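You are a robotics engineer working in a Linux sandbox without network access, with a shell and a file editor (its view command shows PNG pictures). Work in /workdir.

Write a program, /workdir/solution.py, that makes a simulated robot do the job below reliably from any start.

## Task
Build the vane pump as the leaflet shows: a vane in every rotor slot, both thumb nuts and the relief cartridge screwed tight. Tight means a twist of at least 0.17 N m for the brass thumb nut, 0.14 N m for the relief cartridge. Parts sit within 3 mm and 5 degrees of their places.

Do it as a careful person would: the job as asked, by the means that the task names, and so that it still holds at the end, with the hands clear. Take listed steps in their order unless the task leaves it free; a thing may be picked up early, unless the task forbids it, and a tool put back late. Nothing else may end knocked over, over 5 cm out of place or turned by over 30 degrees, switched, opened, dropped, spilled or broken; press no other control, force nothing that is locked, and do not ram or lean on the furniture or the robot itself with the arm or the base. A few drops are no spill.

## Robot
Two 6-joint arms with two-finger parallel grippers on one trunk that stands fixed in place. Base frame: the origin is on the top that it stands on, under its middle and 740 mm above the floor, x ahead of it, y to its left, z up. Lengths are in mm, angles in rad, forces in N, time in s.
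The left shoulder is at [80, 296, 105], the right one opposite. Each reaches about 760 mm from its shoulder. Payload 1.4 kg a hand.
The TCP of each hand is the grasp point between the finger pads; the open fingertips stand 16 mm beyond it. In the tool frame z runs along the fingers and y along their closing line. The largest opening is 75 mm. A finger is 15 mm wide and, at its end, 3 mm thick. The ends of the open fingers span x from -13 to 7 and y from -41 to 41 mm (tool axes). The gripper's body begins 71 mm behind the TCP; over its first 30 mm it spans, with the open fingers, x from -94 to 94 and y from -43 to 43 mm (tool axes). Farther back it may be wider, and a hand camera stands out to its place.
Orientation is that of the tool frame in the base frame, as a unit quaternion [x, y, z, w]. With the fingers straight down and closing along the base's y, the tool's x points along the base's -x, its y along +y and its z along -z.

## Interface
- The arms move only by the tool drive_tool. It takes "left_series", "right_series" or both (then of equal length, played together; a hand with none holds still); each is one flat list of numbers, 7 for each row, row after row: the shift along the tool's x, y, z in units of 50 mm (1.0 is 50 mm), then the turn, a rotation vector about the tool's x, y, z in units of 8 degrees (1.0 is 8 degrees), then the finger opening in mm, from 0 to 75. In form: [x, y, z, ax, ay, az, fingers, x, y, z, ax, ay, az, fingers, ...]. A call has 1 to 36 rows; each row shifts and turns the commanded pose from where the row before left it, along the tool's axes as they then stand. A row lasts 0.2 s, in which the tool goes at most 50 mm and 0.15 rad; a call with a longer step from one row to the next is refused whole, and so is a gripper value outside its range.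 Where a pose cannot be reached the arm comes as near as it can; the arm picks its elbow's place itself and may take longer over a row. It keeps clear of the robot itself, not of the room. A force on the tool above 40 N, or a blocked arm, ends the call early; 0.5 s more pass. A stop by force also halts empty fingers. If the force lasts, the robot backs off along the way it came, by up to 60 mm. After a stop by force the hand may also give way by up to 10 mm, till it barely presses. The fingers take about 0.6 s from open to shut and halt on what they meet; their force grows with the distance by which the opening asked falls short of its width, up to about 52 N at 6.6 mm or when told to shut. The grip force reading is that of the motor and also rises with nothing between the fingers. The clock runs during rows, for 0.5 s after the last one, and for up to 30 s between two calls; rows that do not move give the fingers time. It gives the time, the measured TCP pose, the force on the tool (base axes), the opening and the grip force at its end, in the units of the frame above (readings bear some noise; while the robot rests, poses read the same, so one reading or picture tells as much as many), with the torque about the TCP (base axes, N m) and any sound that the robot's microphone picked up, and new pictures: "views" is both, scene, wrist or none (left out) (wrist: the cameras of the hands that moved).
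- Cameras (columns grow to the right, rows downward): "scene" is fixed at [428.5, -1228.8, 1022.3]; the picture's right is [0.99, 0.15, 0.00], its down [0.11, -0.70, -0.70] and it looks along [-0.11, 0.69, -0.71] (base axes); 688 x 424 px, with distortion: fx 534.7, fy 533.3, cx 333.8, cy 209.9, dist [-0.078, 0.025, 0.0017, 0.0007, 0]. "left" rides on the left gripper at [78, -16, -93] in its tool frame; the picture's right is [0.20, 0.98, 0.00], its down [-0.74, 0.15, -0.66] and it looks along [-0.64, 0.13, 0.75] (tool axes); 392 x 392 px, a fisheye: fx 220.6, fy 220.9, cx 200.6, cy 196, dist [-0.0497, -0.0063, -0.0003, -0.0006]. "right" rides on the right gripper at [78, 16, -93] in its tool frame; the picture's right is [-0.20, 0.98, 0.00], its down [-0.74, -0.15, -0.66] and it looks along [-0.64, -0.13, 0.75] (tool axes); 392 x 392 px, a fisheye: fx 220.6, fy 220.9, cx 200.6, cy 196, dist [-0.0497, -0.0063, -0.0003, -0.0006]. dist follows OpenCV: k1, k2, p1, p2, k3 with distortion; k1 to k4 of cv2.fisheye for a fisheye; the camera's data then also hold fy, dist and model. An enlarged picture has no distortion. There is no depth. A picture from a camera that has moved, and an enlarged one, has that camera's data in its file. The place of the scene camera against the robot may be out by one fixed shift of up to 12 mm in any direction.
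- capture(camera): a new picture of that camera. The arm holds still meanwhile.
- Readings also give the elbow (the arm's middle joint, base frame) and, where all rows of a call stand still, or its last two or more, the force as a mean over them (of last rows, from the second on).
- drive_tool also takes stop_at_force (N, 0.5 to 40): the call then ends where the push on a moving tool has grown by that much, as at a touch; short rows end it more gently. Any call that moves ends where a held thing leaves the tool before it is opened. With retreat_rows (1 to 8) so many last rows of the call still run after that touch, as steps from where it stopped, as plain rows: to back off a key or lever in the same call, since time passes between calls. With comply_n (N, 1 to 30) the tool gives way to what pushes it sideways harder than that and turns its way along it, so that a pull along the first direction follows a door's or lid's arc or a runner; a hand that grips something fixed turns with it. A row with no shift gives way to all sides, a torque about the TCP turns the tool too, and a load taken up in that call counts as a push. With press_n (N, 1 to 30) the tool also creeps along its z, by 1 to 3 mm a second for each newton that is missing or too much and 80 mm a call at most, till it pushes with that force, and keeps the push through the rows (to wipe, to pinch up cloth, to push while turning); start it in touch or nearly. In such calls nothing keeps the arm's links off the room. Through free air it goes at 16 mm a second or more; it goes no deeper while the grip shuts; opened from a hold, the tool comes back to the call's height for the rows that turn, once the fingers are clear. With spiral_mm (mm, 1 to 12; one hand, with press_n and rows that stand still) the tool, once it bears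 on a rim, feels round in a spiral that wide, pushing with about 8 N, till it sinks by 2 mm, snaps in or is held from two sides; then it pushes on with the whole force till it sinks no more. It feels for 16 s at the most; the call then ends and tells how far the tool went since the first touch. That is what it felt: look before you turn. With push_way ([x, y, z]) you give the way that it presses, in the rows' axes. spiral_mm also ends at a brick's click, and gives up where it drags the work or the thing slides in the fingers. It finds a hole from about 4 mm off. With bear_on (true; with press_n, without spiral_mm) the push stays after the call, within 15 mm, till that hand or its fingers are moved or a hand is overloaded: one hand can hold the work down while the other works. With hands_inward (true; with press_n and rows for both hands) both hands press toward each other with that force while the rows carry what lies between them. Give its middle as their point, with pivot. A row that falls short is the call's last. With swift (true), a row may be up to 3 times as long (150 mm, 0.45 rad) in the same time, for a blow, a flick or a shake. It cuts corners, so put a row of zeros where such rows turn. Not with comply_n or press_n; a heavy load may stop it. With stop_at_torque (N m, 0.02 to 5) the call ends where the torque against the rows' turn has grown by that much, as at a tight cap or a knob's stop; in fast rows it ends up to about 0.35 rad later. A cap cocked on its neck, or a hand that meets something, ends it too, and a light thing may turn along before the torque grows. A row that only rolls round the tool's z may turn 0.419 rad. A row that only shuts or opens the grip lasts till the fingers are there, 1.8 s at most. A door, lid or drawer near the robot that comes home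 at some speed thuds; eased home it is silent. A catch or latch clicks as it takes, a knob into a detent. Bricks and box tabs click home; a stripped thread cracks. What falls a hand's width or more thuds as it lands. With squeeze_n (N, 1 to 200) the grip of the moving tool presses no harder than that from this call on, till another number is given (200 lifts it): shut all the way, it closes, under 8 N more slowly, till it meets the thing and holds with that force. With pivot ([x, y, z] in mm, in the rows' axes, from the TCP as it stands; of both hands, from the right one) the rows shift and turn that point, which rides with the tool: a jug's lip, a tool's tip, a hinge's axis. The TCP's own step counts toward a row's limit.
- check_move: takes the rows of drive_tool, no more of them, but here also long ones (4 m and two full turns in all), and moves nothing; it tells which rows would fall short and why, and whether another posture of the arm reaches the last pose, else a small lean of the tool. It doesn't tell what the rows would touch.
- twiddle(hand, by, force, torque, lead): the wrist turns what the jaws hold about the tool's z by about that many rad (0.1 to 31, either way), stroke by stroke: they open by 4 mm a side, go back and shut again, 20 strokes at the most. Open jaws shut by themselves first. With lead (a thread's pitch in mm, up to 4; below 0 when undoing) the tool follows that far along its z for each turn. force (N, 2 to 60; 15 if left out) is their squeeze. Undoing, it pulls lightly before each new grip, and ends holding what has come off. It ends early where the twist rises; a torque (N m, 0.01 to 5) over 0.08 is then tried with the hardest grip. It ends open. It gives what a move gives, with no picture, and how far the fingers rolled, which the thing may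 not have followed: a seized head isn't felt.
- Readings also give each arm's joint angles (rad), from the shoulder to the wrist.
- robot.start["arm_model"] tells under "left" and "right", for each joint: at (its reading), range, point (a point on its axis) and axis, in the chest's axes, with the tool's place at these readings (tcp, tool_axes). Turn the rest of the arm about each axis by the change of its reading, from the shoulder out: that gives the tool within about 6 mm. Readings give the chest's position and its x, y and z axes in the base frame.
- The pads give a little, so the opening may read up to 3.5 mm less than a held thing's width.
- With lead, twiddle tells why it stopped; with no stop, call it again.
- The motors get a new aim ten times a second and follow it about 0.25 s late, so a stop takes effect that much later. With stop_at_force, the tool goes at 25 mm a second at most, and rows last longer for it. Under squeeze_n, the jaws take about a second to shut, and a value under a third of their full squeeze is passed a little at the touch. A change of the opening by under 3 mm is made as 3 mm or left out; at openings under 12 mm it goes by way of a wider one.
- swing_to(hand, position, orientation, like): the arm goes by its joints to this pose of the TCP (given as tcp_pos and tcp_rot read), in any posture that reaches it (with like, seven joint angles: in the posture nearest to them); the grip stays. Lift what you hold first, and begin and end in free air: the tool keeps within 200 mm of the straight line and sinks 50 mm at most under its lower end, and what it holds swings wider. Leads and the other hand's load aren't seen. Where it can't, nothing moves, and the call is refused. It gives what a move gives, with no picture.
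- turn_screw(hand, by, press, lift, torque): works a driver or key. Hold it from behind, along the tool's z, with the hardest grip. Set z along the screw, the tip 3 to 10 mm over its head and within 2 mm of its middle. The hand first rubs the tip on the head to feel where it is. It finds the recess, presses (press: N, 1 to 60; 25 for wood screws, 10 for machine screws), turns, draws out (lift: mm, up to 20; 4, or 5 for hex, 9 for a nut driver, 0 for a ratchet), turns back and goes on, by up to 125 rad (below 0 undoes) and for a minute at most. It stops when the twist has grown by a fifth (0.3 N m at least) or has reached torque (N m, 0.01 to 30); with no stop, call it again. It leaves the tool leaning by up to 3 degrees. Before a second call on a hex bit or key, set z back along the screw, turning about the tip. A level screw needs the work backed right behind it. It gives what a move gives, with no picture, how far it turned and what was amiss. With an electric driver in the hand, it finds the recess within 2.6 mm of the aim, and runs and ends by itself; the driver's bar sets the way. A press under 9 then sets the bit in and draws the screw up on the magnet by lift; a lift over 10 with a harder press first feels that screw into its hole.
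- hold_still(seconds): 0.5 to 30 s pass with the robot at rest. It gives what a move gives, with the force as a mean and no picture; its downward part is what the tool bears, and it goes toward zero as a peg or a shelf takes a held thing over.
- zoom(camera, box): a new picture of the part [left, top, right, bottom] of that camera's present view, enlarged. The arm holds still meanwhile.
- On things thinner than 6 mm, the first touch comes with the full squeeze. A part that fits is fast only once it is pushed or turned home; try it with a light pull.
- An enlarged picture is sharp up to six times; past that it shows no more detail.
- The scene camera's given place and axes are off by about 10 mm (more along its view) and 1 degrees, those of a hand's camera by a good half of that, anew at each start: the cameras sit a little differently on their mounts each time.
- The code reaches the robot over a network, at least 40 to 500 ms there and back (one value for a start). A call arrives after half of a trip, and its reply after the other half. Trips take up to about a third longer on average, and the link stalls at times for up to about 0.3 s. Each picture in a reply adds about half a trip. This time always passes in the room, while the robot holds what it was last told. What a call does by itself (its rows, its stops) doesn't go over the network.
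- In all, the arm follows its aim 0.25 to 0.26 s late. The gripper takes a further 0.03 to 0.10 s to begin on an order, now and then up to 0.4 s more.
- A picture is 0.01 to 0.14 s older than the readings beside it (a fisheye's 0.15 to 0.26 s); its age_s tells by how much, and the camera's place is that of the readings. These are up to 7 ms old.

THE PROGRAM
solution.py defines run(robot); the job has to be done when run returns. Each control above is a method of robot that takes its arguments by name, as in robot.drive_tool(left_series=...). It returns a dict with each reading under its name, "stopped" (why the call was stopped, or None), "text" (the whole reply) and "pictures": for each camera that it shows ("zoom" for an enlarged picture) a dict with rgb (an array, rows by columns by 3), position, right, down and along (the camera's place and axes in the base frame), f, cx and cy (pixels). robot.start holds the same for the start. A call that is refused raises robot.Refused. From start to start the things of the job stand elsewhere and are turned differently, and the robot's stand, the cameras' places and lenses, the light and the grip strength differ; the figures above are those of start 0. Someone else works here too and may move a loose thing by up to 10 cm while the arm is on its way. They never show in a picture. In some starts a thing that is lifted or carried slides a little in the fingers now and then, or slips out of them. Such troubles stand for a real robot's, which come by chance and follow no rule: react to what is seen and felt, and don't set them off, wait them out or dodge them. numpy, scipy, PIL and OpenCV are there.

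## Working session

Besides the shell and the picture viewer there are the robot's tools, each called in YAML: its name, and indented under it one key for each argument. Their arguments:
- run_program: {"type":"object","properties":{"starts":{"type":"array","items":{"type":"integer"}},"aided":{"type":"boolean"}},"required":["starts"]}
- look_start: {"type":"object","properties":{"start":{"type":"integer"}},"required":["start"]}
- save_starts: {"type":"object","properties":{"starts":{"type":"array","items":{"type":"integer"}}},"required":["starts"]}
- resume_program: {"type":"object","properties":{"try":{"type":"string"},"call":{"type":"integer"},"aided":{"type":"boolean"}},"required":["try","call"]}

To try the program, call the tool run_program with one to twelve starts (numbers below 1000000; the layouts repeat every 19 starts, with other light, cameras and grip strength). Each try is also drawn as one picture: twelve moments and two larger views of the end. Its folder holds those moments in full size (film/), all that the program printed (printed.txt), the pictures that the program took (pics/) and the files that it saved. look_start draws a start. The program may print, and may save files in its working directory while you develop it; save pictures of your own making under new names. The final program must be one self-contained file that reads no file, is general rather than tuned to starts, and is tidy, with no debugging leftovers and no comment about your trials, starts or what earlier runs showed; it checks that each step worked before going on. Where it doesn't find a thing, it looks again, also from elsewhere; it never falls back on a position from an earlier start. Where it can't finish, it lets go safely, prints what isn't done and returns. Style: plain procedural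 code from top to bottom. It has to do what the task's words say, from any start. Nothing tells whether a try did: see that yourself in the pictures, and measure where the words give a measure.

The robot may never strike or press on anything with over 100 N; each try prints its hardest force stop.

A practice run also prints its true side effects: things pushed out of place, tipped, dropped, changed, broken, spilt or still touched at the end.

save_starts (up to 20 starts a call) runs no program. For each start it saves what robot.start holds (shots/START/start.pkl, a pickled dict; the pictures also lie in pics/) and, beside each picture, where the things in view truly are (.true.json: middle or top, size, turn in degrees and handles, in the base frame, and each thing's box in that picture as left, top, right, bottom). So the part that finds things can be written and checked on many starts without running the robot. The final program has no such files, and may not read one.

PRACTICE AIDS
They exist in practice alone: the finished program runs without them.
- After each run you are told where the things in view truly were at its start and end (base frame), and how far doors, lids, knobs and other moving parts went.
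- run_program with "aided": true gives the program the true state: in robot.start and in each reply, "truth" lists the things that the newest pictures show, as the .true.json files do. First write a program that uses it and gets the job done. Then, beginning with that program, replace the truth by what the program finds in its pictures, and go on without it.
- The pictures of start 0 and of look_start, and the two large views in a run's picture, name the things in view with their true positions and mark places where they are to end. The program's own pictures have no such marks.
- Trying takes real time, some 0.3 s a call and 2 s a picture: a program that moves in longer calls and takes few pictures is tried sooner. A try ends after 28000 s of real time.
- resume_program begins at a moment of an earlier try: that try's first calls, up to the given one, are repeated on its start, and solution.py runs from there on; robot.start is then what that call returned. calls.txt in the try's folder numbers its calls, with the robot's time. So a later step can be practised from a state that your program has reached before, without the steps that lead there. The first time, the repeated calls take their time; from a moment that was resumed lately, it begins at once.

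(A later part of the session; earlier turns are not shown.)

```bash
cd /workdir; cat src/g_find.py src/h_hand.py
```

```text
# ---------------------------------------------------------------- finding things

def blobs(mask, least):
    """The area and middle of each patch of the mask, largest first."""
    _, _, stats, middles = cv2.connectedComponentsWithStats(mask.astype(np.uint8))
    return [(stats[k, 4], middles[k]) for k in np.argsort(-stats[:, 4]) if k and stats[k, 4] > least]


def pumps_in(view, screens):
    """Fits the pump to each blue patch that lies before the robot."""
    centre, grain = np.array([350., 0.]), 4.
    rgb, real = top_view(view, centre, 400, 30, grain)
    r, g, b = np.moveaxis(rgb.astype(float), 2, 0)
    blue = cv2.morphologyEx((real & (b > 1.6 * r + 6) & (b > g)).astype(np.uint8), cv2.MORPH_CLOSE, np.ones((3, 3)))
    places = [centre + middle * grain - 400 for area, middle in blobs(blue, 60) if area < 2500]
    return [best_fit([(view, PUMP.shape, screens)],
                     [T for _, T in search(view, PUMP.shape, shift(*p), 60, np.arange(48) * 7.5 * DEG, 2.5, screens)],
                     (20, 20, 15, 0.04, 0.04, 0.1), (5, 3, 2, 1.3, 0.9)) for p in places[:4]]


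def leaflet_in(view, screens, T, radius):
    starts = [U for x in (-radius, radius) for _, U in
              search(view, LEAFLET.shape, T @ shift(x / 2), radius, np.arange(-7, 8) * 3 * DEG, 4., screens)]
    return best_fit([(view, LEAFLET.shape, screens)], starts, (20, 20, 10, 0.02, 0.02, 0.1), (6, 4, 3, 2, 1.5))


def wide_view(arm):
    camera = hand_pose(arm) @ arm.mount
    return look(arm, moved(camera, np.c_[rectangle(190, 190), np.full(4, 100)]))


def scene_view(points):
    return enlarge('scene', world.scene, camera_pose(world.scene), points)


def find_pump_and_leaflet():
    """Looks over the bench with all three cameras, with the arms drawn in."""
    for ahead in (0, 250, -250):
        sights = []
        for arm in world.arms:
            travel(arm, tucked(np.arctan2(ahead - arm.base[1], 320)))
        for arm in world.arms:
            sights.append((wide_view(arm), screens_for(arm)))
        sights.append((scene_view(box_points(shift(450, ahead, 130), (500, 700, 260))), []))
        pumps = [found for view, screens in sights for found in pumps_in(view, screens) if found.length > 250]
        pump = max(pumps, key=lambda found: found.score, default=None)
        if pump is None or pump.score < 0.26:
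            continue
        leaflets = [leaflet_in(view, screens, levelled(pump.T) @ shift(0, 210), 80) for view, screens in sights]
        note('first', sights, pumps, leaflets)
        leaflet = max(leaflets, key=lambda found: merit(found, 800))
        if leaflet.score > 0.2:
            world.belief[:3] = *pump.T[:2, 3], yaw_of(pump.T)
            world.pump = new_thing(PUMP, pump_pose(), 30.)
            world.leaflet = new_thing(LEAFLET, levelled(leaflet.T), 40.)
            return
    raise Trouble('the pump and its leaflet were not found')


def sight_leaflet(arm):
    leaflet = world.leaflet
    travel(arm, survey_joints(np.arctan2(*(leaflet.T[:3, 3] - arm.base)[1::-1]), True))
    view = wide_view(arm)
    found = leaflet_in(view, screens_for(arm, leaflet), leaflet.T, 40)
    note('leaflet', arm, view, found, leaflet.T)
    if found.score > 0.2:
        leaflet.T, leaflet.doubt = levelled(found.T), 10.


# What is looked for on the bench: the kind, how many there are, the least score of its fit, the area
# (mm²) of its patch, and by how much that is redder, bluer and brighter than the bench (as logarithms).
SOUGHT = [(PLATE, 1, 0.3, (1200, 7000), lambda red, blue, light: (red > 0.12) & (blue < -0.12)),
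          (NUT, 2, 0.23, (130, 1400), lambda red, blue, light: (red > 0.1) & (blue < -0.17)),
          (LYING_CARTRIDGE, 1, 0.28, (130, 2200), lambda red, blue, light: (red > 0.55) & (blue > -0.2)),
          (HOLDER, 1, 0.39, (5000, 17000), lambda red, blue, light: (red > 0.07) & (blue > -0.2)),
          (BLOCK, 1, 0.52, (1200, 5000), lambda red, blue, light: (red > 0.07) & (blue > 0.02) & (light > 0.05)),
          (RING, 1, 0.38, (1800, 11000), lambda red, blue, light: (red < 0.3) & (light < -0.5)),
          (ROTOR, 1, 0.36, (600, 4500), lambda red, blue, light: (red > 0.04) & (red < 0.35) & (blue > 0.02) | (light < -0.45)),
          (COVER, 1, 0.37, (1200, 7500), lambda red, blue, light: (blue - red > 0.1) & (light > -0.6))]
BENCH, CELL = 700, 3.5  # the half width of the bench as it is mapped round an arm, and the map's grain


def survey_joints(swing, far):
    return np.array([swing, -0.4, 1.4, 1.42, 0, 0]) if far else tucked(swing)


def missing(kind):
    number = next(number for sought, number, *_ in SOUGHT if sought.name == kind.name)
    return number - len(things_of(kind))


def bench_map(arm, view):
    """The places of the bench as this view shows them from above, their tints, and which of them show."""
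    centre = view.T[:2, 3] + 300 * unit(view.T[:2, 2])
    rgb, real = top_view(view, centre, BENCH, 10, CELL)
    ticks = (np.arange(len(real)) - len(real) // 2) * CELL
    places = np.dstack([*np.meshgrid(centre[0] + ticks, centre[1] + ticks), np.full(real.shape, 10.)])
    real &= (project(view, places)[..., 1] < 0.7 * len(view.rgb)) & (norm(places - view.T[:3, 3], axis=2) < 950)
    real &= np.min([norm(places - a.base, axis=2) for a in world.arms], axis=0) < 850
    tall = [placed(t.T, unmarked(t.kind.shape)) for t in world.things if t.kind in (PUMP, LEAFLET) or t.fitted]
    behind = np.zeros_like(real)
    behind[real] = hidden(view.T[:3, 3], places[real] - 6 * UP, joined(screens_for(arm)[0], *tall).solids)
    real &= cv2.dilate(behind.astype(np.uint8), np.ones((5, 5))) == 0
    filled = np.where(real[..., None], rgb, np.median(rgb[real], axis=0) if real.any() else 0).astype(np.uint8)
    bench = cv2.medianBlur(filled, 61) + 6.
    red, green, blue = np.moveaxis(np.log((filled + 6.) / bench), 2, 0)
    return places, (red - green, blue - green, green), real & (bench[..., 1] > 1.02 * bench[..., ::2].max(2))


def identify(arm, kind, place):
    """Fits a thing of this kind, turned any way, to an enlarged picture of the place."""
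    T, radius = shift(*place[:2], kind.rest), 12 + kind.radius / 3
    view = look(arm, box_points(shift(*place), (2 * kind.radius + radius, 2 * kind.radius + radius, 30)))
    screens = screens_for(arm)
    grain = max(kind.radius / 50, 1.5 * norm(view.T[:3, 3] - place) / view.f)
    turns = np.arange(0, kind.period, 2 * grain / kind.radius)
    starts = [U @ spin for _, U in search(view, kind.shape, T, radius, turns, grain, screens) for spin in kind.spins]
    spread = (5, 5, 3 + arm.doubt / 3, 0.1 if kind.upright else 0.02, 0.02, 0.1)
    found = best_fit([(view, kind.shape, screens)], starts, spread, (7, 5, 3, 2, 1.3, 0.9, 0.7))
    note('? ' + kind.name, arm, view, found, T)
    return view, found


def spot_things(arm):
    """Looks for the missing things from where the arm is."""
    wide = wide_view(arm)
    note('wide', arm, wide, Record(T=np.eye(4), score=0, length=0), np.eye(4))
    places, tints, real = bench_map(arm, wide)
    for kind, _, score, (least, most), has_tint in SOUGHT:
        mask = cv2.morphologyEx((has_tint(*tints) & real).astype(np.uint8), cv2.MORPH_CLOSE, np.ones((3, 3)))
        mask = cv2.morphologyEx(mask, cv2.MORPH_OPEN, np.ones((2, 2)))
        for area, middle in blobs(mask, least / CELL ** 2):
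            place = places[round(middle[1]), round(middle[0])]
            taken = any(norm(t.T[:2, 3] - place[:2]) < 0.5 * t.kind.radius + 12 + 25 * (t.kind is kind)
                        for t in world.things[2:])
            if area * CELL ** 2 > most or taken or not missing(kind):
                continue
            view, found = identify(arm, kind, place)
            if found.score > score and found.length > 150:
                doubt = 2 + arm.doubt + norm(view.T[:3, 3] - place) / 50
                new_thing(kind, levelled(found.T, kind.rest), doubt)


def survey(arm, kinds):
    """Looks all round till none of these kinds is missing."""
    for far, swing in product((False, True), (0.3, -0.5, -1.3, -2., 1.1)):
        q = survey_joints(arm.side * swing, far)
        if any(map(missing, kinds)) and gaps(arm, q, room_for(arm)).min() > MARGIN and route(arm, q) is not None:
            travel(arm, q)
            spot_things(arm)


def count_vanes(arm, holder):
    """Notes the vanes that stand in the holder. It looks from more sides while some are missing."""
    for rolls in ((0, 0.8, -0.8), (1.6, 0.8), (-1.6, -0.8)):
        if (len(things_of(VANE)) < 8 and go_to_view(arm, holder.T[:3, 3], 230, rolls)
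                and sight_thing(arm, holder, 20, 0.1)):
            view = look(arm, points_of(holder, 20))
            for S in IN_POCKET:
                known = any(np.allclose(S[:, 3], vane.seat[:, 3]) for vane in vanes_in(holder))
                if not known and vane_shows(view, holder.T @ S, True):
                    vane = new_thing(VANE, holder.T @ S, 0.)
                    vane.holder, vane.seat, vane.rest, vane.seen_by = holder, S, S[2, 3], arm


def prepare(robot):
    world.robot, world.things, world.last_seen, world.scene = robot, [], None, robot.start['pictures']['scene']
    world.belief = np.r_[np.zeros(3), np.tile(np.r_[np.zeros(8), 0.01], 2)]
    world.belief_cov = np.diag(np.r_[40, 40, 0.1, ERROR_SPREAD, ERROR_SPREAD] ** 2)
    world.arms = [new_arm('left', 1, robot.start), new_arm('right', -1, robot.start)]
    take_reading(robot.start)


def ready_arms():
    for arm in world.arms:
        travel(arm, raised(arm, true_joints(arm), 25))
        travel(arm, tucked(arm.read[0]))
        calibrate_mount(arm)


# ---------------------------------------------------------------- taking hold and letting go
# A grasp holds G, the tool's pose in the frame of the thing, the thing's width there, and a price.

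TILTS = np.array([0, 10, -10, 20, -20, 28, -28, 35, -35, 40, -40, 44, -44]) * DEG


def opening_for(width, spare):
    return min(75., max(13., width + 2 * spare))


def grasps_of(kind, tilts=TILTS, makeshift=False):
    """Grasps, each with a price for being tilted or off the thing's middle line."""
    grips = kind.makeshift if makeshift else [(0, turn, kind.width) for turn in kind.turns]
    return [Record(G=shift(x, 0, kind.tip + 5.7 * abs(sin(tilt))) @ rot_z(turn) @ DOWN @ rot_y(tilt) @ shift(0, 0, -16),
                   price=0.3 * (tilt != 0) + abs(x) / 20 + abs(wrap(turn, PI)) * (kind.turns is FLANKS),
                   width=width, seat=None)
            for (x, turn, width), tilt in product(grips, tilts)]


def strain(arm, poses, least):
    """A price for the postures that these tool poses call for; None if a joint has less than least to spare."""
    price = 0
    for T in poses:
        q = joints_for(arm, T) if T[2, 2] < -0.5 else [np.nan]
        spare = slack(arm, q)
        if spare < least:
            return None
        failed = sum(distance(q, bad) < 40 for bad in arm.failures)
        price = max(price, 0.1 * abs(q[5]) + 6 * max(0, 0.06 - spare) + max(0, 0.7 - q[2]) + 2 * (PI - tilt_of(T)) + failed)
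    return price


def cheapest(arm, options, spare, but, least, hover=False):
    """Yields those options in which the arm clears the table, and all else by least, the cheapest first.

    The fingers are open by spare on each side. With least below zero, a joint may be at its stop.
    """
    priced = [(strain(arm, option.poses, 0.012 if least > 0 else -0.008), option) for option in options]
    rooms = {width: room_for(arm, opening_for(width, spare), but, 0) for width in {option.width for option in options}}
    for price, option in sorted(((p + option.price, option) for p, option in priced if p is not None), key=lambda o: o[0]):
        postures = [joints_for(arm, T) for T in option.poses] + [backed(arm, option.poses[0])] * hover
        free = np.min([gaps(arm, q, rooms[option.width]) for q in postures], axis=0)
        if free[0] < min(least, 0.3) or free[1:].min() < least:
            continue
        from_robot = gaps(arm, postures[0], rooms[option.width], 5)[[1, 2, 3, -1]].min()
        if from_robot > 55 or permitted(arm, option.poses[0], opening_for(option.width, spare)):
            yield Record(price=price, G=option.G, width=option.width, seat=option.seat)


def takes(arm, thing, T, grasps):
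    """Yields the grasps by which the arm can take the thing when it is at T."""
    T = T if thing.rest is None else levelled(T, thing.rest)
    options = [Record(**vars(g), poses=[T @ g.G, T @ g.G @ shift(0, 0, -22), shift(0, 0, 14) @ T @ g.G]) for g in grasps]
    return cheapest(arm, options, 7, [thing, thing.holder], 3, hover=True)


def puts(arm, thing, seats, rise, grasps, least=0.5):
    """Yields the grasps and seats for which the arm can lower the thing from rise onto the seat."""
    heights = [shift(0, 0, h) for h in np.linspace(thing.kind.drop, rise, 3)]
    options = [Record(G=g.G, price=g.price, width=g.width, seat=seat, poses=[H @ seat @ g.G for H in heights])
               for g, seat in product(grasps, seats)]
    return cheapest(arm, options, 4, [thing] + things_of(HOLDER) * (thing.kind is VANE), least)


def present_grasp(arm):
    return Record(G=inv(arm.held.in_hand), width=arm.held.gripped + 1, price=0)


def park(arm):
    """Draws the arm in and turns it away from the other."""
    for swing in (0.5, 0.9, 0.1, 1.3):
        q = tucked(arm.side * swing)
        if distance(q, true_joints(arm)) < 25:
            return
        if gaps(arm, q, room_for(arm)).min() > MARGIN and route(arm, q) is not None:
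            return travel(arm, q)


def pick(arm, thing, grasp):
    """Takes the thing by the grasp and lifts it."""
    name, G = thing.kind.name, grasp.G
    anchor(arm)
    arm.failures.append(joints_for(arm, thing.T @ G))
    travel(arm, backed(arm, thing.T @ G), opening_for(grasp.width, 7))
    before = thing.T
    sight_or_lose(arm, thing, 8 + thing.doubt)
    if norm((thing.T - before)[:2, 3]) > 9 and not any(takes(arm, thing, thing.T, [grasp])):
        raise Trouble('the %s lies otherwise than it seemed' % name)
    T = thing.T @ G
    line(arm, T @ shift(0, 0, -22), 12)
    line(arm, shift(0, 0, 2) @ T, 7, start=T @ shift(0, 0, -22))
    sight_or_lose(arm, thing, 4, 0.04)
    T = thing.T @ G
    miss = settle(arm, joints_for(arm, T), (0, 0, 14), (1.3, 0.9, 0.025, 0.025))
    if miss > 3:
        raise Trouble('the fingers did not get round the ' + name)
    set_grip(arm, 0, squeeze_n=200)
    in_hand = inv(hand_pose(arm)) @ thing.T
    note('picked', name, 'miss %.1f' % miss, twist(in_hand @ G), 'width', arm.width, world.reply[arm.name + '_gripper_force'])
    if abs(arm.width - grasp.width + 1) > min(2 + grasp.width / 12, 0.5 * grasp.width):
        thing.doubt = 15.
        raise Trouble('the fingers did not close on the ' + name)
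    arm.held, thing.gripped, thing.in_hand, thing.holder = thing, arm.width, shift(0, -in_hand[1, 3]) @ in_hand, None
    if thing.rest is None:
        line(arm, shift(0, 0, thing.kind.entry + 10) @ T, 5)
    else:
        line(arm, shift(0, 0, 14) @ T, 5)
        line(arm, tool_pose(arm, backed(arm, T, 12)), 15)
    sight_held(arm, known=False, least=0.2)
    arm.failures.pop()


def release(arm):
    """Notes that the held thing is no longer in the hand, and returns it."""
    thing, arm.held = arm.held, None
    thing.T, thing.in_hand = hand_pose(arm) @ thing.in_hand, None
    return thing


def lift(arm, rise):
    line(arm, tool_pose(arm, raised(arm, true_joints(arm), rise)), 8)


def let_go(arm, rise):
    """Opens the fingers a little and draws them up and away."""
    width = release(arm).gripped + 1
    send(arm, [arm.read + arm.bias])
    set_grip(arm, opening_for(width, 4))
    lift(arm, rise)


def height_over(arm, seat):
    return (hand_pose(arm) @ arm.held.in_hand)[2, 3] - seat[2, 3]


def dip_step(arm, q, depth):
    """The step from the joint angles q that lowers the held thing by depth.

    The shoulder does it alone, which leaves the thing in line; close to the base the wrist has to help.
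    """
    frames = link_poses(arm, q)
    point = (frames[6] @ arm.held.in_hand @ arm.held.kind.turned)[:3, 3]
    J = np.array([np.cross(F[:3, 1], point - F[:3, 3]) for F in (frames[1], frames[3])]).T
    steep = norm(J[:2, 0]) < -0.36 * J[2, 0]
    shoulder, wrist = (-depth / J[2, 0], 0) if steep else np.linalg.lstsq(J, -depth * UP, rcond=None)[0]
    return np.array([0, shoulder, 0, wrist, 0, 0])


def dip(arm, depth):
    return nudge(arm, dip_step(arm, true_joints(arm), depth), rows=4)


def dip_till_borne(arm, seat):
    stalls = 0
    while stalls < 2 and (before := height_over(arm, seat)) > -7:
        dip(arm, 6 + 3 * stalls)
        stalls = stalls + 1 if before - height_over(arm, seat) < 2.5 else 0
        note('dip', before, height_over(arm, seat), world.reply[arm.name + '_contact_force'])


def lower_to(arm, seat, height, step=5.):
    """Moves the held thing straight up or down to that height over its seat."""
    tool = seat @ inv(arm.held.in_hand)
    line(arm, shift(0, 0, height) @ tool, step, start=shift(0, 0, height_over(arm, seat)) @ tool)


def carry_over(arm, seat, height):
    arm.held.holder = None
    travel(arm, joints_for(arm, shift(0, 0, height) @ seat @ inv(arm.held.in_hand)))


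def line_up(arm, seat, height, gap):
    """Brings the held thing to where a dip by gap leaves it so high over its seat."""
    T = shift(0, 0, height) @ seat @ inv(arm.held.in_hand)
    q = joints_for(arm, T)
    if slack(arm, q) < -0.015:
        raise Trouble('the seat of the %s is out of reach' % arm.held.kind.name)
    q -= dip_step(arm, q, gap)
    if distance(q, true_joints(arm)) > 9:
        line(arm, tool_pose(arm, q), 5)
    return settle(arm, q, (arm.held.in_hand @ arm.held.kind.turned)[:3, 3], arm.held.kind.tolerance)


def sight_seat(arm, holder, S):
    """Measures anew where the place S of the holder's frame is, from higher up if need be."""
    for _ in range(3):
        if sight_pump(arm) if holder is world.pump else sight_thing(arm, holder, 5):
            return holder.T @ S
        lift(arm, 20)
    raise Trouble('the %s does not show' % holder.kind.name)


def offer(arm, holder, S, entry):
    """Lines the held thing up over the holder's seat S and dips it past the height entry. Returns the seat."""
    arm.held.holder, arm.held.seat = holder, S
    for _ in range(4):
        sight_held(arm)
        seat, before = sight_seat(arm, holder, S), arm.read
        miss = line_up(arm, seat, entry, 3.5)
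        note('lined', 'miss %.1f' % miss, twist(inv(seat) @ hand_pose(arm) @ arm.held.in_hand), 'moved %.1f' % distance(before, arm.read))
        if distance(before, arm.read) < 1.5:
            break
    if miss > 4:
        raise Trouble('the %s does not come in line with its seat' % arm.held.kind.name)
    dip(arm, height_over(arm, seat) - entry + 6)
    note('dipped', twist(inv(seat) @ hand_pose(arm) @ arm.held.in_hand), 'entry', entry, world.reply[arm.name + '_contact_force'])
    return seat


def insert(arm, holder, S, entry, depth):
    """Brings the held thing into its seat, from the height entry down to depth.

    Tells whether it has gone in. If not, it is lifted again.
    """
    seat, last = offer(arm, holder, S, entry), entry - 0.5
    while depth + 2.3 < (height := height_over(arm, seat)) < last - 1:
        if entry - depth < 11:
            dip(arm, height - depth + 1.5)
        else:
            lower_to(arm, seat, max(height - 15, depth - 1.5))
        note('lowered', twist(inv(seat) @ hand_pose(arm) @ arm.held.in_hand), world.reply[arm.name + '_contact_force'])
        last = height
    if height > depth + 2.3:
        lower_to(arm, seat, entry + 9)
    return height <= depth + 2.3


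def set_down(arm, seat):
    """Puts the held thing on the table, or a vane into a pocket of the holder."""
    thing = arm.held
    carry_over(arm, seat, 30)
    if thing.kind is VANE:
        holder = things_of(HOLDER)[0]
        S = inv(holder.T) @ seat
        if not any(insert(arm, holder, S, 8, 0) for _ in range(3)):
            raise Trouble('the vane does not go into a pocket')
    else:
        sight_held(arm, least=0)
        lower_to(arm, seat, 8, 8)
        dip_till_borne(arm, seat)
    note('set down', twist(inv(seat) @ hand_pose(arm) @ thing.in_hand))
    let_go(arm, 30)
    thing.rest, thing.doubt, thing.seen_by = seat[2, 3], 3., arm


def free_seats(arm, thing):
    """Yields, for each free place that is well within this arm's reach, the ways the thing may stand there."""
    if thing.kind is VANE:
        for holder, S in product(things_of(HOLDER), IN_POCKET):
            if all(norm((holder.T @ S - vane.T)[:3, 3]) > 15 or vane is arm.held for vane in things_of(VANE)):
                yield [holder.T @ S, holder.T @ S @ rot_z(PI)]
        return
    planes = room_for(arm, but=[thing]).planes
    for r, a in product((300, 260, 340, 220, 380, 420), np.arange(80, -50, -10) * DEG):
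        spot = np.r_[arm.base[:2] + r * np.array([cos(a), -arm.side * sin(a)]), thing.kind.rest]
        if (spot @ planes[:3] + planes[3]).reshape(-1, len(BEARINGS)).max(1)[1:].min() > thing.kind.radius + 25:
            yield [shift(*spot) @ rot_z(yaw) for yaw in np.arange(0, 2 * PI, PI / 4 if thing.kind.period < PI else PI / 8)]


def put_back(arm):
    """Sets the held thing down at a free place nearby."""
    thing, here = arm.held, hand_pose(arm)[:2, 3]
    for seats in sorted(free_seats(arm, thing), key=lambda seats: norm(seats[0][:2, 3] - here)):
        for put in puts(arm, thing, seats, 30, [present_grasp(arm)], -1):
            if route(arm, joints_for(arm, shift(0, 0, 30) @ put.seat @ put.G)) is not None:
                return set_down(arm, put.seat)
    raise Trouble('there is no place to put the %s down' % thing.kind.name)
```

```bash
cd /workdir; cat src/i_job.py src/j_screw.py src/k_run.py
```

```text
# ---------------------------------------------------------------- fetching parts

PRESS = 40.  # the soft arm presses with a few newtons when it is sent so far below what it touches


def loose(kind):
    return [thing for thing in things_of(kind) if not thing.fitted]


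def make_way(arm):
    """Parks the other arm, and lets this one learn its errors if it hasn't yet."""
    park(other_arm(arm))
    if arm.doubt > 10:
        calibrate_arm(arm)


def look_for(kind):
    """The loose things of this kind. If none is known, it looks where a thing was last lost, and then all round."""
    for arm, all_round in product((world.main, world.helper), (False, True)):
        if not loose(kind):
            make_way(arm)
            if all_round:
                survey(arm, [kind])
            elif world.last_seen is not None and go_to_view(arm, world.last_seen, 330):
                spot_things(arm)
    if not loose(kind):
        raise Trouble('the %s is nowhere to be seen' % kind.name)
    return loose(kind)


def approach(arm, thing):
    """Makes sure where the thing and its neighbours are before the hand comes near. Tells whether it could."""
    if thing.seen_by is arm and thing.doubt < 4:
        return True
    make_way(arm)
    if not go_to_view(arm, thing.T[:3, 3], 230):
        return False
    if not sight_thing(arm, thing, 25 + thing.doubt, 0.2):
        if norm((hand_pose(arm) @ arm.mount - thing.T)[:3, 3]) > 370:
            return False
        lose(thing)
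        raise Trouble('the %s is not where it was' % thing.kind.name)
    for other in world.things[2:]:
        if other.doubt > 4 and other.holder is None and norm((other.T - thing.T)[:2, 3]) < 90 + other.kind.radius:
            sight_thing(arm, other, 15 + other.doubt, 0.2)
    return True


def onward_grasps(thing, holder, seats):
    """The grasps by which the main arm can bring the thing onto one of the holder's seats."""
    seats, grasps = [holder.T @ S for S in seats], grasps_of(thing.kind, (0,) if thing.kind is NUT else TILTS)
    return [put for grasp in grasps for put in islice(puts(world.main, thing, seats, thing.kind.entry + 12, [grasp]), 1)]


def plan_relay(mover, thing, onward, makeshift):
    """How the mover is to take the thing and set it down, so that the main arm can use one of the grasps onward."""
    grasps = list(islice(takes(mover, thing, thing.T, grasps_of(thing.kind, TILTS, makeshift)), 8))
    plans = []
    for seats in free_seats(world.main, thing) if grasps else ():
        for put in islice(puts(mover, thing, seats, 30, grasps, 8), 24):
            for take in islice(takes(world.main, thing, put.seat, onward), 1):
                plans.append(Record(price=put.price + take.price + 0.6 * (mover is world.helper), mover=mover, put=put))
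        if len(plans) > 20:
            break
    return min(plans, key=lambda plan: plan.price, default=None)


def fingertips_on(arm, thing, lean, roll):
    """The tool's pose for the shut fingertips to touch the middle of the thing's top."""
    top = thing.T[:3, 3] + corners_of(thing.kind.shape)[:, 2].max() * UP
    bearing = np.arctan2(*(top - arm.base)[1::-1])
    return shift(*top) @ rot_z(bearing) @ rot_y(-lean) @ rot_z(roll) @ DOWN @ shift(0, 0, -16)


def drag(arm, thing):
    """Draws a thing that is too far to grip toward the arm, by pressing on its top. Tells whether it could try."""
    room = room_for(arm, 0, [thing], 0)
    pull = shift(*(-90 * unit((thing.T[:3, 3] - arm.base) * [1, 1, 0])))
    for lean, roll in product(np.arange(0.5, 1.1, 0.05), (0, 1.2, -1.2, 1.57, -1.57)):
        T = fingertips_on(arm, thing, lean, roll)
        postures = [joints_for(arm, U @ T) for U in (shift(0, 0, 45), np.eye(4), pull)]
        if all(slack(arm, q) > 0.15 and gaps(arm, q, room).min() > 4 for q in postures):
            break
    else:
        return False
    note('drag', lean, roll, postures[1])
    make_way(arm)
    anchor(arm)
    travel(arm, postures[0], 0)
    sight_or_lose(arm, thing, 8 + thing.doubt)
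    T = fingertips_on(arm, thing, lean, roll)
    line(arm, shift(0, 0, 8) @ T, 8)
    line(arm, shift(0, 0, -PRESS) @ T, 4, start=shift(0, 0, 8) @ T)
    note('pressed', twist(inv(T) @ hand_pose(arm)), world.reply[arm.name + '_contact_force'])
    line(arm, pull @ shift(0, 0, -PRESS) @ T, 5, start=shift(0, 0, -PRESS) @ T)
    note('dragged', twist(inv(pull @ T) @ hand_pose(arm)), world.reply[arm.name + '_contact_force'])
    line(arm, pull @ shift(0, 0, 45) @ T, 8, start=pull @ shift(0, 0, -PRESS) @ T)
    thing.T, thing.doubt = blend(thing.T, pull @ thing.T, 0.6), 25.
    return True


def relay(thing, onward):
    """Has one of the arms move the thing to where the main arm can take it by one of the grasps onward."""
    for makeshift in (False, True):
        for arm in world.arms:
            park(arm)
        plans = [plan_relay(mover, thing, onward, makeshift) for mover in world.arms]
        for mover in [plan.mover for plan in sorted(filter(None, plans), key=lambda plan: plan.price)]:
            approach(mover, thing.holder or thing)
            plan = plan_relay(mover, thing, onward, makeshift)
            if plan:
                note('relay', thing.kind.name, mover.name, 'tilt', 180 - tilt_of(plan.put.G) / DEG, plan.put.width, joints_for(mover, thing.T @ plan.put.G), plan.put.seat[:3, 3])
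                pick(mover, thing, plan.put)
                set_down(mover, plan.put.seat)
                return make_way(world.main)
    nearest = min(world.arms, key=lambda arm: norm(thing.T[:3, 3] - arm.base))
    if norm(thing.T[:3, 3] - nearest.base) > 560 and thing.holder is None and drag(nearest, thing):
        return
    if thing.seen_by is world.helper or not approach(world.helper, thing.holder or thing):
        raise Trouble('no arm can fetch the ' + thing.kind.name)


def fetch(thing, holder, seats):
    """Gets the thing into the main hand, by a grasp that serves for one of the holder's seats."""
    arm = world.main
    make_way(arm)
    onward = onward_grasps(thing, holder, seats)
    for _ in range(4):
        if thing.seen_by is not world.helper or any(takes(arm, thing, thing.T, onward)):
            approach(arm, thing.holder or thing)
        for take in takes(arm, thing, thing.T, onward):
            note('plan', thing.kind.name, 'tilt', 180 - tilt_of(take.G) / DEG, joints_for(arm, thing.T @ take.G), joints_for(arm, take.seat @ take.G))
            make_way(arm)
            return pick(arm, thing, take)
        relay(thing, onward)
    raise Trouble('the %s does not come within reach' % thing.kind.name)


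# ---------------------------------------------------------------- fitting parts

def fitted(kind):
    return [thing for thing in things_of(kind) if thing.fitted]


def fitted_at(kind, S):
    return next((thing for thing in fitted(kind) if norm((thing.seat - S)[:2, 3]) < 5), None)


def vane_height(view, seat):
    """How far a vane stands out of its slot, judged by how long it looks."""
    x, _, z = moved(inv(seat), view.T[:3, 3]) - 24 * UP
    along = np.arange(-18, 18, 0.25)
    red = colours_at(view, seat, [(a, 0, 23.7) for a in along]) @ [1, -2, 1]
    beyond = along[red < 0.6 * np.median(red[abs(along) < 3])]
    return (beyond[beyond > 0].min(initial=18) - beyond[beyond < 0].max(initial=-18) - 11) * z / max(abs(x), 0.3 * z)


def height_on_seat(thing):
    """Measures how high over its seat the thing sits. It is lost if it isn't there."""
    arm, kind = world.main, thing.kind
    seat = sight_seat(arm, thing.holder, thing.seat)
    view = look(arm, np.r_[points_of(thing, 4), points_of(thing, 4) + kind.entry * UP])
    if kind is VANE:
        found = Record(T=shift(0, 0, max(vane_height(view, seat), 0)) @ seat, score=vane_shows(view, seat, False), length=0)
    else:
        starts = [shift(0, 0, h) @ seat @ spin for h in np.arange(0, kind.entry + 2, 2.5) for spin in kind.spins]
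        found = best_fit([(view, kind.shape, screens_for(arm, thing))], starts, (1.5, 0.7, 2, 0.02, 0.02, 0.03))
    note('seated ' + kind.name, arm, view, found, seat)
    if found.score < 0.28:
        lose(thing)
        raise Trouble('the %s is not on its seat' % kind.name)
    thing.T, thing.rest = found.T, None
    return (inv(seat) @ found.T)[2, 3]


def leave_on_seat():
    """Lets the held thing go and checks that it sits on its seat. If it sits too high, it counts as loose."""
    thing = world.main.held
    let_go(world.main, 22 + thing.kind.entry / 2)
    thing.kind, thing.seat = thing.kind.upright or thing.kind, thing.seat @ thing.kind.turned
    height = height_on_seat(thing)
    if height > thing.kind.proud:
        thing.holder = None
        raise Trouble('the %s has stuck %.0f mm over its seat' % (thing.kind.name, height))
    thing.fitted = True


def fit_part(thing, holder, seats):
    """Fetches the thing and puts it on one of the holder's seats."""
    arm, kind = world.main, thing.kind
    seats = [S @ inv(kind.turned) for S in seats]
    fetch(thing, holder, seats)
    for _ in range(6):
        put = next(puts(arm, thing, [holder.T @ S for S in seats], kind.entry + 12, [present_grasp(arm)], -1), None)
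        if put is None:
            raise Trouble('the %s cannot be fitted as it sits in the fingers' % kind.name)
        S = min(seats, key=lambda S: norm(holder.T @ S - put.seat))
        carry_over(arm, put.seat, kind.entry + 12)
        if insert(arm, holder, S, kind.entry, kind.drop):
            return leave_on_seat()
        if kind is ROTOR:  # its square bore fits the shaft only at every second slot
            seats = [S @ rot_z(a) for a in (-PI / 4, PI / 4)]
    raise Trouble('the %s does not go into its place' % kind.name)


def stack(kind, height):
    """Puts a part on the pump at that height, over the studs or the shaft."""
    if not fitted(kind):
        fit_part(look_for(kind)[0], world.pump, [shift(0, 0, height) @ rot_z(a) for a in np.arange(0, 6, kind.period)])


def loose_vanes():
    """The vanes that are still to be fitted."""
    if not loose(VANE):
        holder = look_for(HOLDER)[0]
        holder.doubt = max(holder.doubt, 5)
        for arm in (world.main, world.helper):
            if not loose(VANE) and approach(arm, holder):
                count_vanes(arm, holder)
    if not loose(VANE):
        raise Trouble('no more vanes are to be seen')
    return loose(VANE)


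def fit_vane(number):
    """Puts a vane into one of the rotor's empty slots, so that the others stay easy to fill."""
    if len(fitted(VANE)) >= number:
        return
    rotor, vanes = fitted(ROTOR)[0], loose_vanes()
    vanes = [vane for vane in vanes if vane.rest is None] or vanes
    slots = [[S, S @ rot_z(PI)] for S in IN_SLOT if not fitted_at(VANE, S)]
    slots = [seats for seats in slots if vanes[0].rest is not None or norm((seats[0] - vanes[0].seat)[:2, 3]) < 5]
    make_way(world.main)
    onward = [onward_grasps(vanes[0], rotor, seats) for seats in slots]
    best = [[next(takes(world.main, vane, vane.T, grasps), None) for grasps in onward] for vane in vanes]
    prices = np.array([[take.price if take else 99 for take in row] for row in best])
    i, j = min(zip(*linear_sum_assignment(prices)), key=lambda pair: prices[pair])
    fit_part(vanes[i], rotor, slots[j])


# ---------------------------------------------------------------- screwing
# The hand stands upright over the thing and turns it in strokes; its yaw falls as it tightens.

def hand_at(thing, yaw, sink=0.):
    G = grasps_of(thing.kind, (0,))[0].G if thing.in_hand is None else inv(thing.in_hand)
    return shift(*thing.T[:3, 3] - sink * UP) @ rot_z(yaw) @ G


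def stroke_yaws(arm, thing):
    """The yaws of the longest stroke for which the open hand has room."""
    room = room_for(arm, opening_for(thing.kind.width, 7), [thing], 0)
    best, run = [], []
    for yaw in np.arange(4 * PI, 0, -0.12):
        q = joints_for(arm, hand_at(thing, yaw))
        run = run + [yaw] if slack(arm, q) > 0.03 and gaps(arm, q, room).min() > 2 else []
        best = max(best, run, key=len)
    if len(best) < 10:
        raise Trouble('the hand has no room to turn the ' + thing.kind.name)
    return np.array(best)


def turn_through(arm, thing, yaws, sink=0., **options):
    return follow(arm, [joints_for(arm, hand_at(thing, yaw, sink)) for yaw in yaws], **options)


def yaws_passed(arm, thing, yaws):
    now = yaw_of(hand_pose(arm) @ inv(hand_at(thing, 0)))
    return int(abs(wrap(yaws - now)).argmin())


def run_down(arm, thing, yaws):
    """Makes a stroke. Tells whether the thing came to bear."""
    near = (inv(thing.holder.T @ thing.seat) @ thing.T)[2, 3] < 2.8
    try:
        turn_through(arm, thing, yaws, 1.5, **{'stop_at_torque': 0.1} if near else {})
    except Trouble as trouble:
        note('stroke stopped', trouble, world.reply[arm.name + '_ft_torque'])
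        return True
    note('stroke', near, (inv(thing.holder.T @ thing.seat) @ thing.T)[2, 3], world.reply[arm.name + '_ft_torque'], world.reply[arm.name + '_contact_force'])
    return world.reply[arm.name + '_ft_torque'][2] > 0.2


def open_round(arm, thing):
    send(arm, [arm.read + arm.bias])
    set_grip(arm, opening_for(thing.kind.width, 7))
    anchor(arm)


def turn_back(arm, thing, yaws, first):
    """Turns the open hand to the yaw number first, and centres it on the thing."""
    now = yaws_passed(arm, thing, yaws)
    turn_through(arm, thing, [*yaws[first:now][::-1], *yaws[now:first], yaws[first], yaws[first]])
    sight_or_lose(arm, thing, 4)
    settle(arm, joints_for(arm, hand_at(thing, yaws[first])), (0, 0, 14), (1.5, 1.3, 0.035, 0.2), 4)


def close_on(arm, thing, squeeze):
    send(arm, [arm.aim], 0, squeeze_n=squeeze)
    if abs(arm.width - thing.kind.width + 1) > 3:
        raise Trouble('the fingers did not close on the ' + thing.kind.name)


def twist_felt(arm, thing, yaw):
    return turn_through(arm, thing, [yaw] * 2)[arm.name + '_ft_torque'][2]


def tighten(arm, thing, yaw):
    """Turns on by small steps with the hardest grip. Returns the twist that was reached, less the joint's friction."""
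    friction = min(np.mean([twist_felt(arm, thing, yaw - step) for step in (0.04, 0.07, 0.1)]), 0.1)
    close_on(arm, thing, 200)
    felt, most = [], 0
    for step in np.arange(0.13, 0.9, 0.035):
        felt.append(twist_felt(arm, thing, yaw - step) - friction)
        most = max(most, sum(felt[-3:]) / 3)
        if most > 2 * thing.kind.tight:
            break
    note('tighten', friction, np.array(felt))
    return most


def screw_home(arm, thing, yaws):
    """With the open hand round the thing, runs it down and tightens it."""
    rolls = [abs(joints_for(arm, hand_at(thing, yaw))[5] - 0.4) for yaw in yaws[:-8]]
    easy, bears = int(np.argmin(rolls)), False
    for _ in range(int(60 / np.ptp(yaws)) + 4):
        turn_back(arm, thing, yaws, easy if bears else 0)
        if bears:
            tight, bears = tighten(arm, thing, yaws[easy]) > 1.4 * thing.kind.tight, False
        else:
            close_on(arm, thing, 30)
            tight, bears = False, run_down(arm, thing, yaws[1:])
        open_round(arm, thing)
        if tight:
            return
    raise Trouble('the %s does not get tight' % thing.kind.name)


def screw_tight(thing):
    """Screws a thing that stands on its thread down to its seat."""
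    arm = world.main
    make_way(arm)
    thing.T = thing.holder.T @ thing.seat
    yaws = stroke_yaws(arm, thing)
    travel(arm, joints_for(arm, hand_at(thing, yaws[0], -35)), opening_for(thing.kind.width, 7))
    height_on_seat(thing)
    line(arm, hand_at(thing, yaws[0]), 6)
    screw_home(arm, thing, yaws)
    lift(arm, 30)
    if height_on_seat(thing) > 2.5:
        raise Trouble('the %s has not gone all the way down' % thing.kind.name)


def start_nut(S):
    """Sets a nut on its stud and turns it till a pull shows that the thread has caught."""
    arm, pump = world.main, world.pump
    nut = min(look_for(NUT), key=lambda nut: norm(nut.T[:3, 3] - arm.base))
    fetch(nut, pump, [S @ rot_z(a) for a in NUT.turns])
    for _ in range(4):
        nut.T = pump.T @ shift(0, 0, NUT.drop) @ S
        yaws = stroke_yaws(arm, nut)
        start = S @ rot_z(yaws[0] - yaw_of(pump.T))
        carry_over(arm, pump.T @ start, NUT.entry + 12)
        seat = offer(arm, pump, start, NUT.entry)
        nut.T = shift(0, 0, height_over(arm, seat)) @ seat
        turn_through(arm, nut, yaws[1:], 1.5)
        before = height_over(arm, seat)
        dip(arm, -7)
        note('pulled', before, height_over(arm, seat))
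        if height_over(arm, seat) < before + 2.5 and holds(arm):
            return leave_on_seat()
        lift(arm, 10)
    raise Trouble('the thread of the thumb nut does not catch')


def fit_nut(x):
    S = shift(x, 0, COVER_TOP)
    if not fitted_at(NUT, S):
        start_nut(S)
    screw_tight(fitted_at(NUT, S))


def fit_cartridge():
    if not fitted(CARTRIDGE):
        seats = [shift(PORT_X, 0, PORT_FOOT) @ rot_z(k * PI / 8) for k in range(16)]
        fit_part(look_for(CARTRIDGE)[0], world.pump, seats)
    screw_tight(fitted(CARTRIDGE)[0])


# ---------------------------------------------------------------- the job

def look_round():
    """Finds the pump, chooses the arm that builds it, and finds the parts."""
    if not world.things:
        find_pump_and_leaflet()
    world.main, world.helper = sorted(world.arms, key=lambda arm: norm(arm.base - world.pump.T[:3, 3]))
    make_way(world.main)
    sight_leaflet(world.main)
    kinds = [kind for kind, *_ in SOUGHT]
    for arm in (world.main, world.helper):
        if any(map(missing, kinds)):
            make_way(arm)
            survey(arm, kinds)


def free_hand(arm):
    """After trouble: empties the hand without dropping anything, and draws it clear."""
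    anchor(arm)
    thing = arm.held
    if thing is None:
        if arm.grip == 0:
            set_grip(arm, arm.width + 14)
        if hand_pose(arm)[2, 3] < 140:
            lift(arm, 35)
        return
    if thing.holder is not None and holds(arm):
        seat = thing.holder.T @ thing.seat
        lower_to(arm, seat, thing.kind.entry + 12)
        if height_over(arm, seat) > thing.kind.entry + 4:
            thing.holder = None
    if thing.holder is not None and thing.holder.kind is not HOLDER:
        leave_on_seat()
    elif holds(arm):
        put_back(arm)
    else:
        lose(release(arm))
        lift(arm, 35)


def attempt(step, *arguments):
    """Does a step, and does it again after trouble. Tells whether it worked."""
    for again in range(7):
        try:
            for arm in world.arms if again else ():
                free_hand(arm)
            step(*arguments)
            return True
        except (Trouble, world.robot.Refused, ValueError) as trouble:
            note('TROUBLE', trouble)
            print('Trouble: %s.' % trouble)
    return False


def withdraw():
    for arm in world.arms:
        free_hand(arm)
    for arm in world.arms:
        park(arm)


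def lay_down():
    """The last resort: lowers what a hand still holds till it is borne, and lets it go there."""
    for arm in world.arms:
        if arm.held is not None:
            anchor(arm)
            dip_till_borne(arm, shift(0, 0, arm.held.kind.rest))
            let_go(arm, 35)


STEPS = [('getting the arms ready', ready_arms), ('finding the parts', look_round),
         ('port plate', stack, PLATE, BODY_TOP), ('rotor', stack, ROTOR, PLATE_TOP), ('cam ring', stack, RING, PLATE_TOP),
         *[('vane %d' % number, fit_vane, number) for number in range(1, 9)], ('cover', stack, COVER, RING_TOP),
         ('first thumb nut', fit_nut, -STUD_X), ('second thumb nut', fit_nut, STUD_X), ('relief cartridge', fit_cartridge)]


def run(robot):
    prepare(robot)
    to_do = list(STEPS)
    while to_do and attempt(*to_do[0][1:]):
        to_do.pop(0)
    if not attempt(withdraw):
        attempt(lay_down)
    print('Not done: %s.' % ', '.join(name for name, *_ in to_do) if to_do else 'The pump is built.')
```

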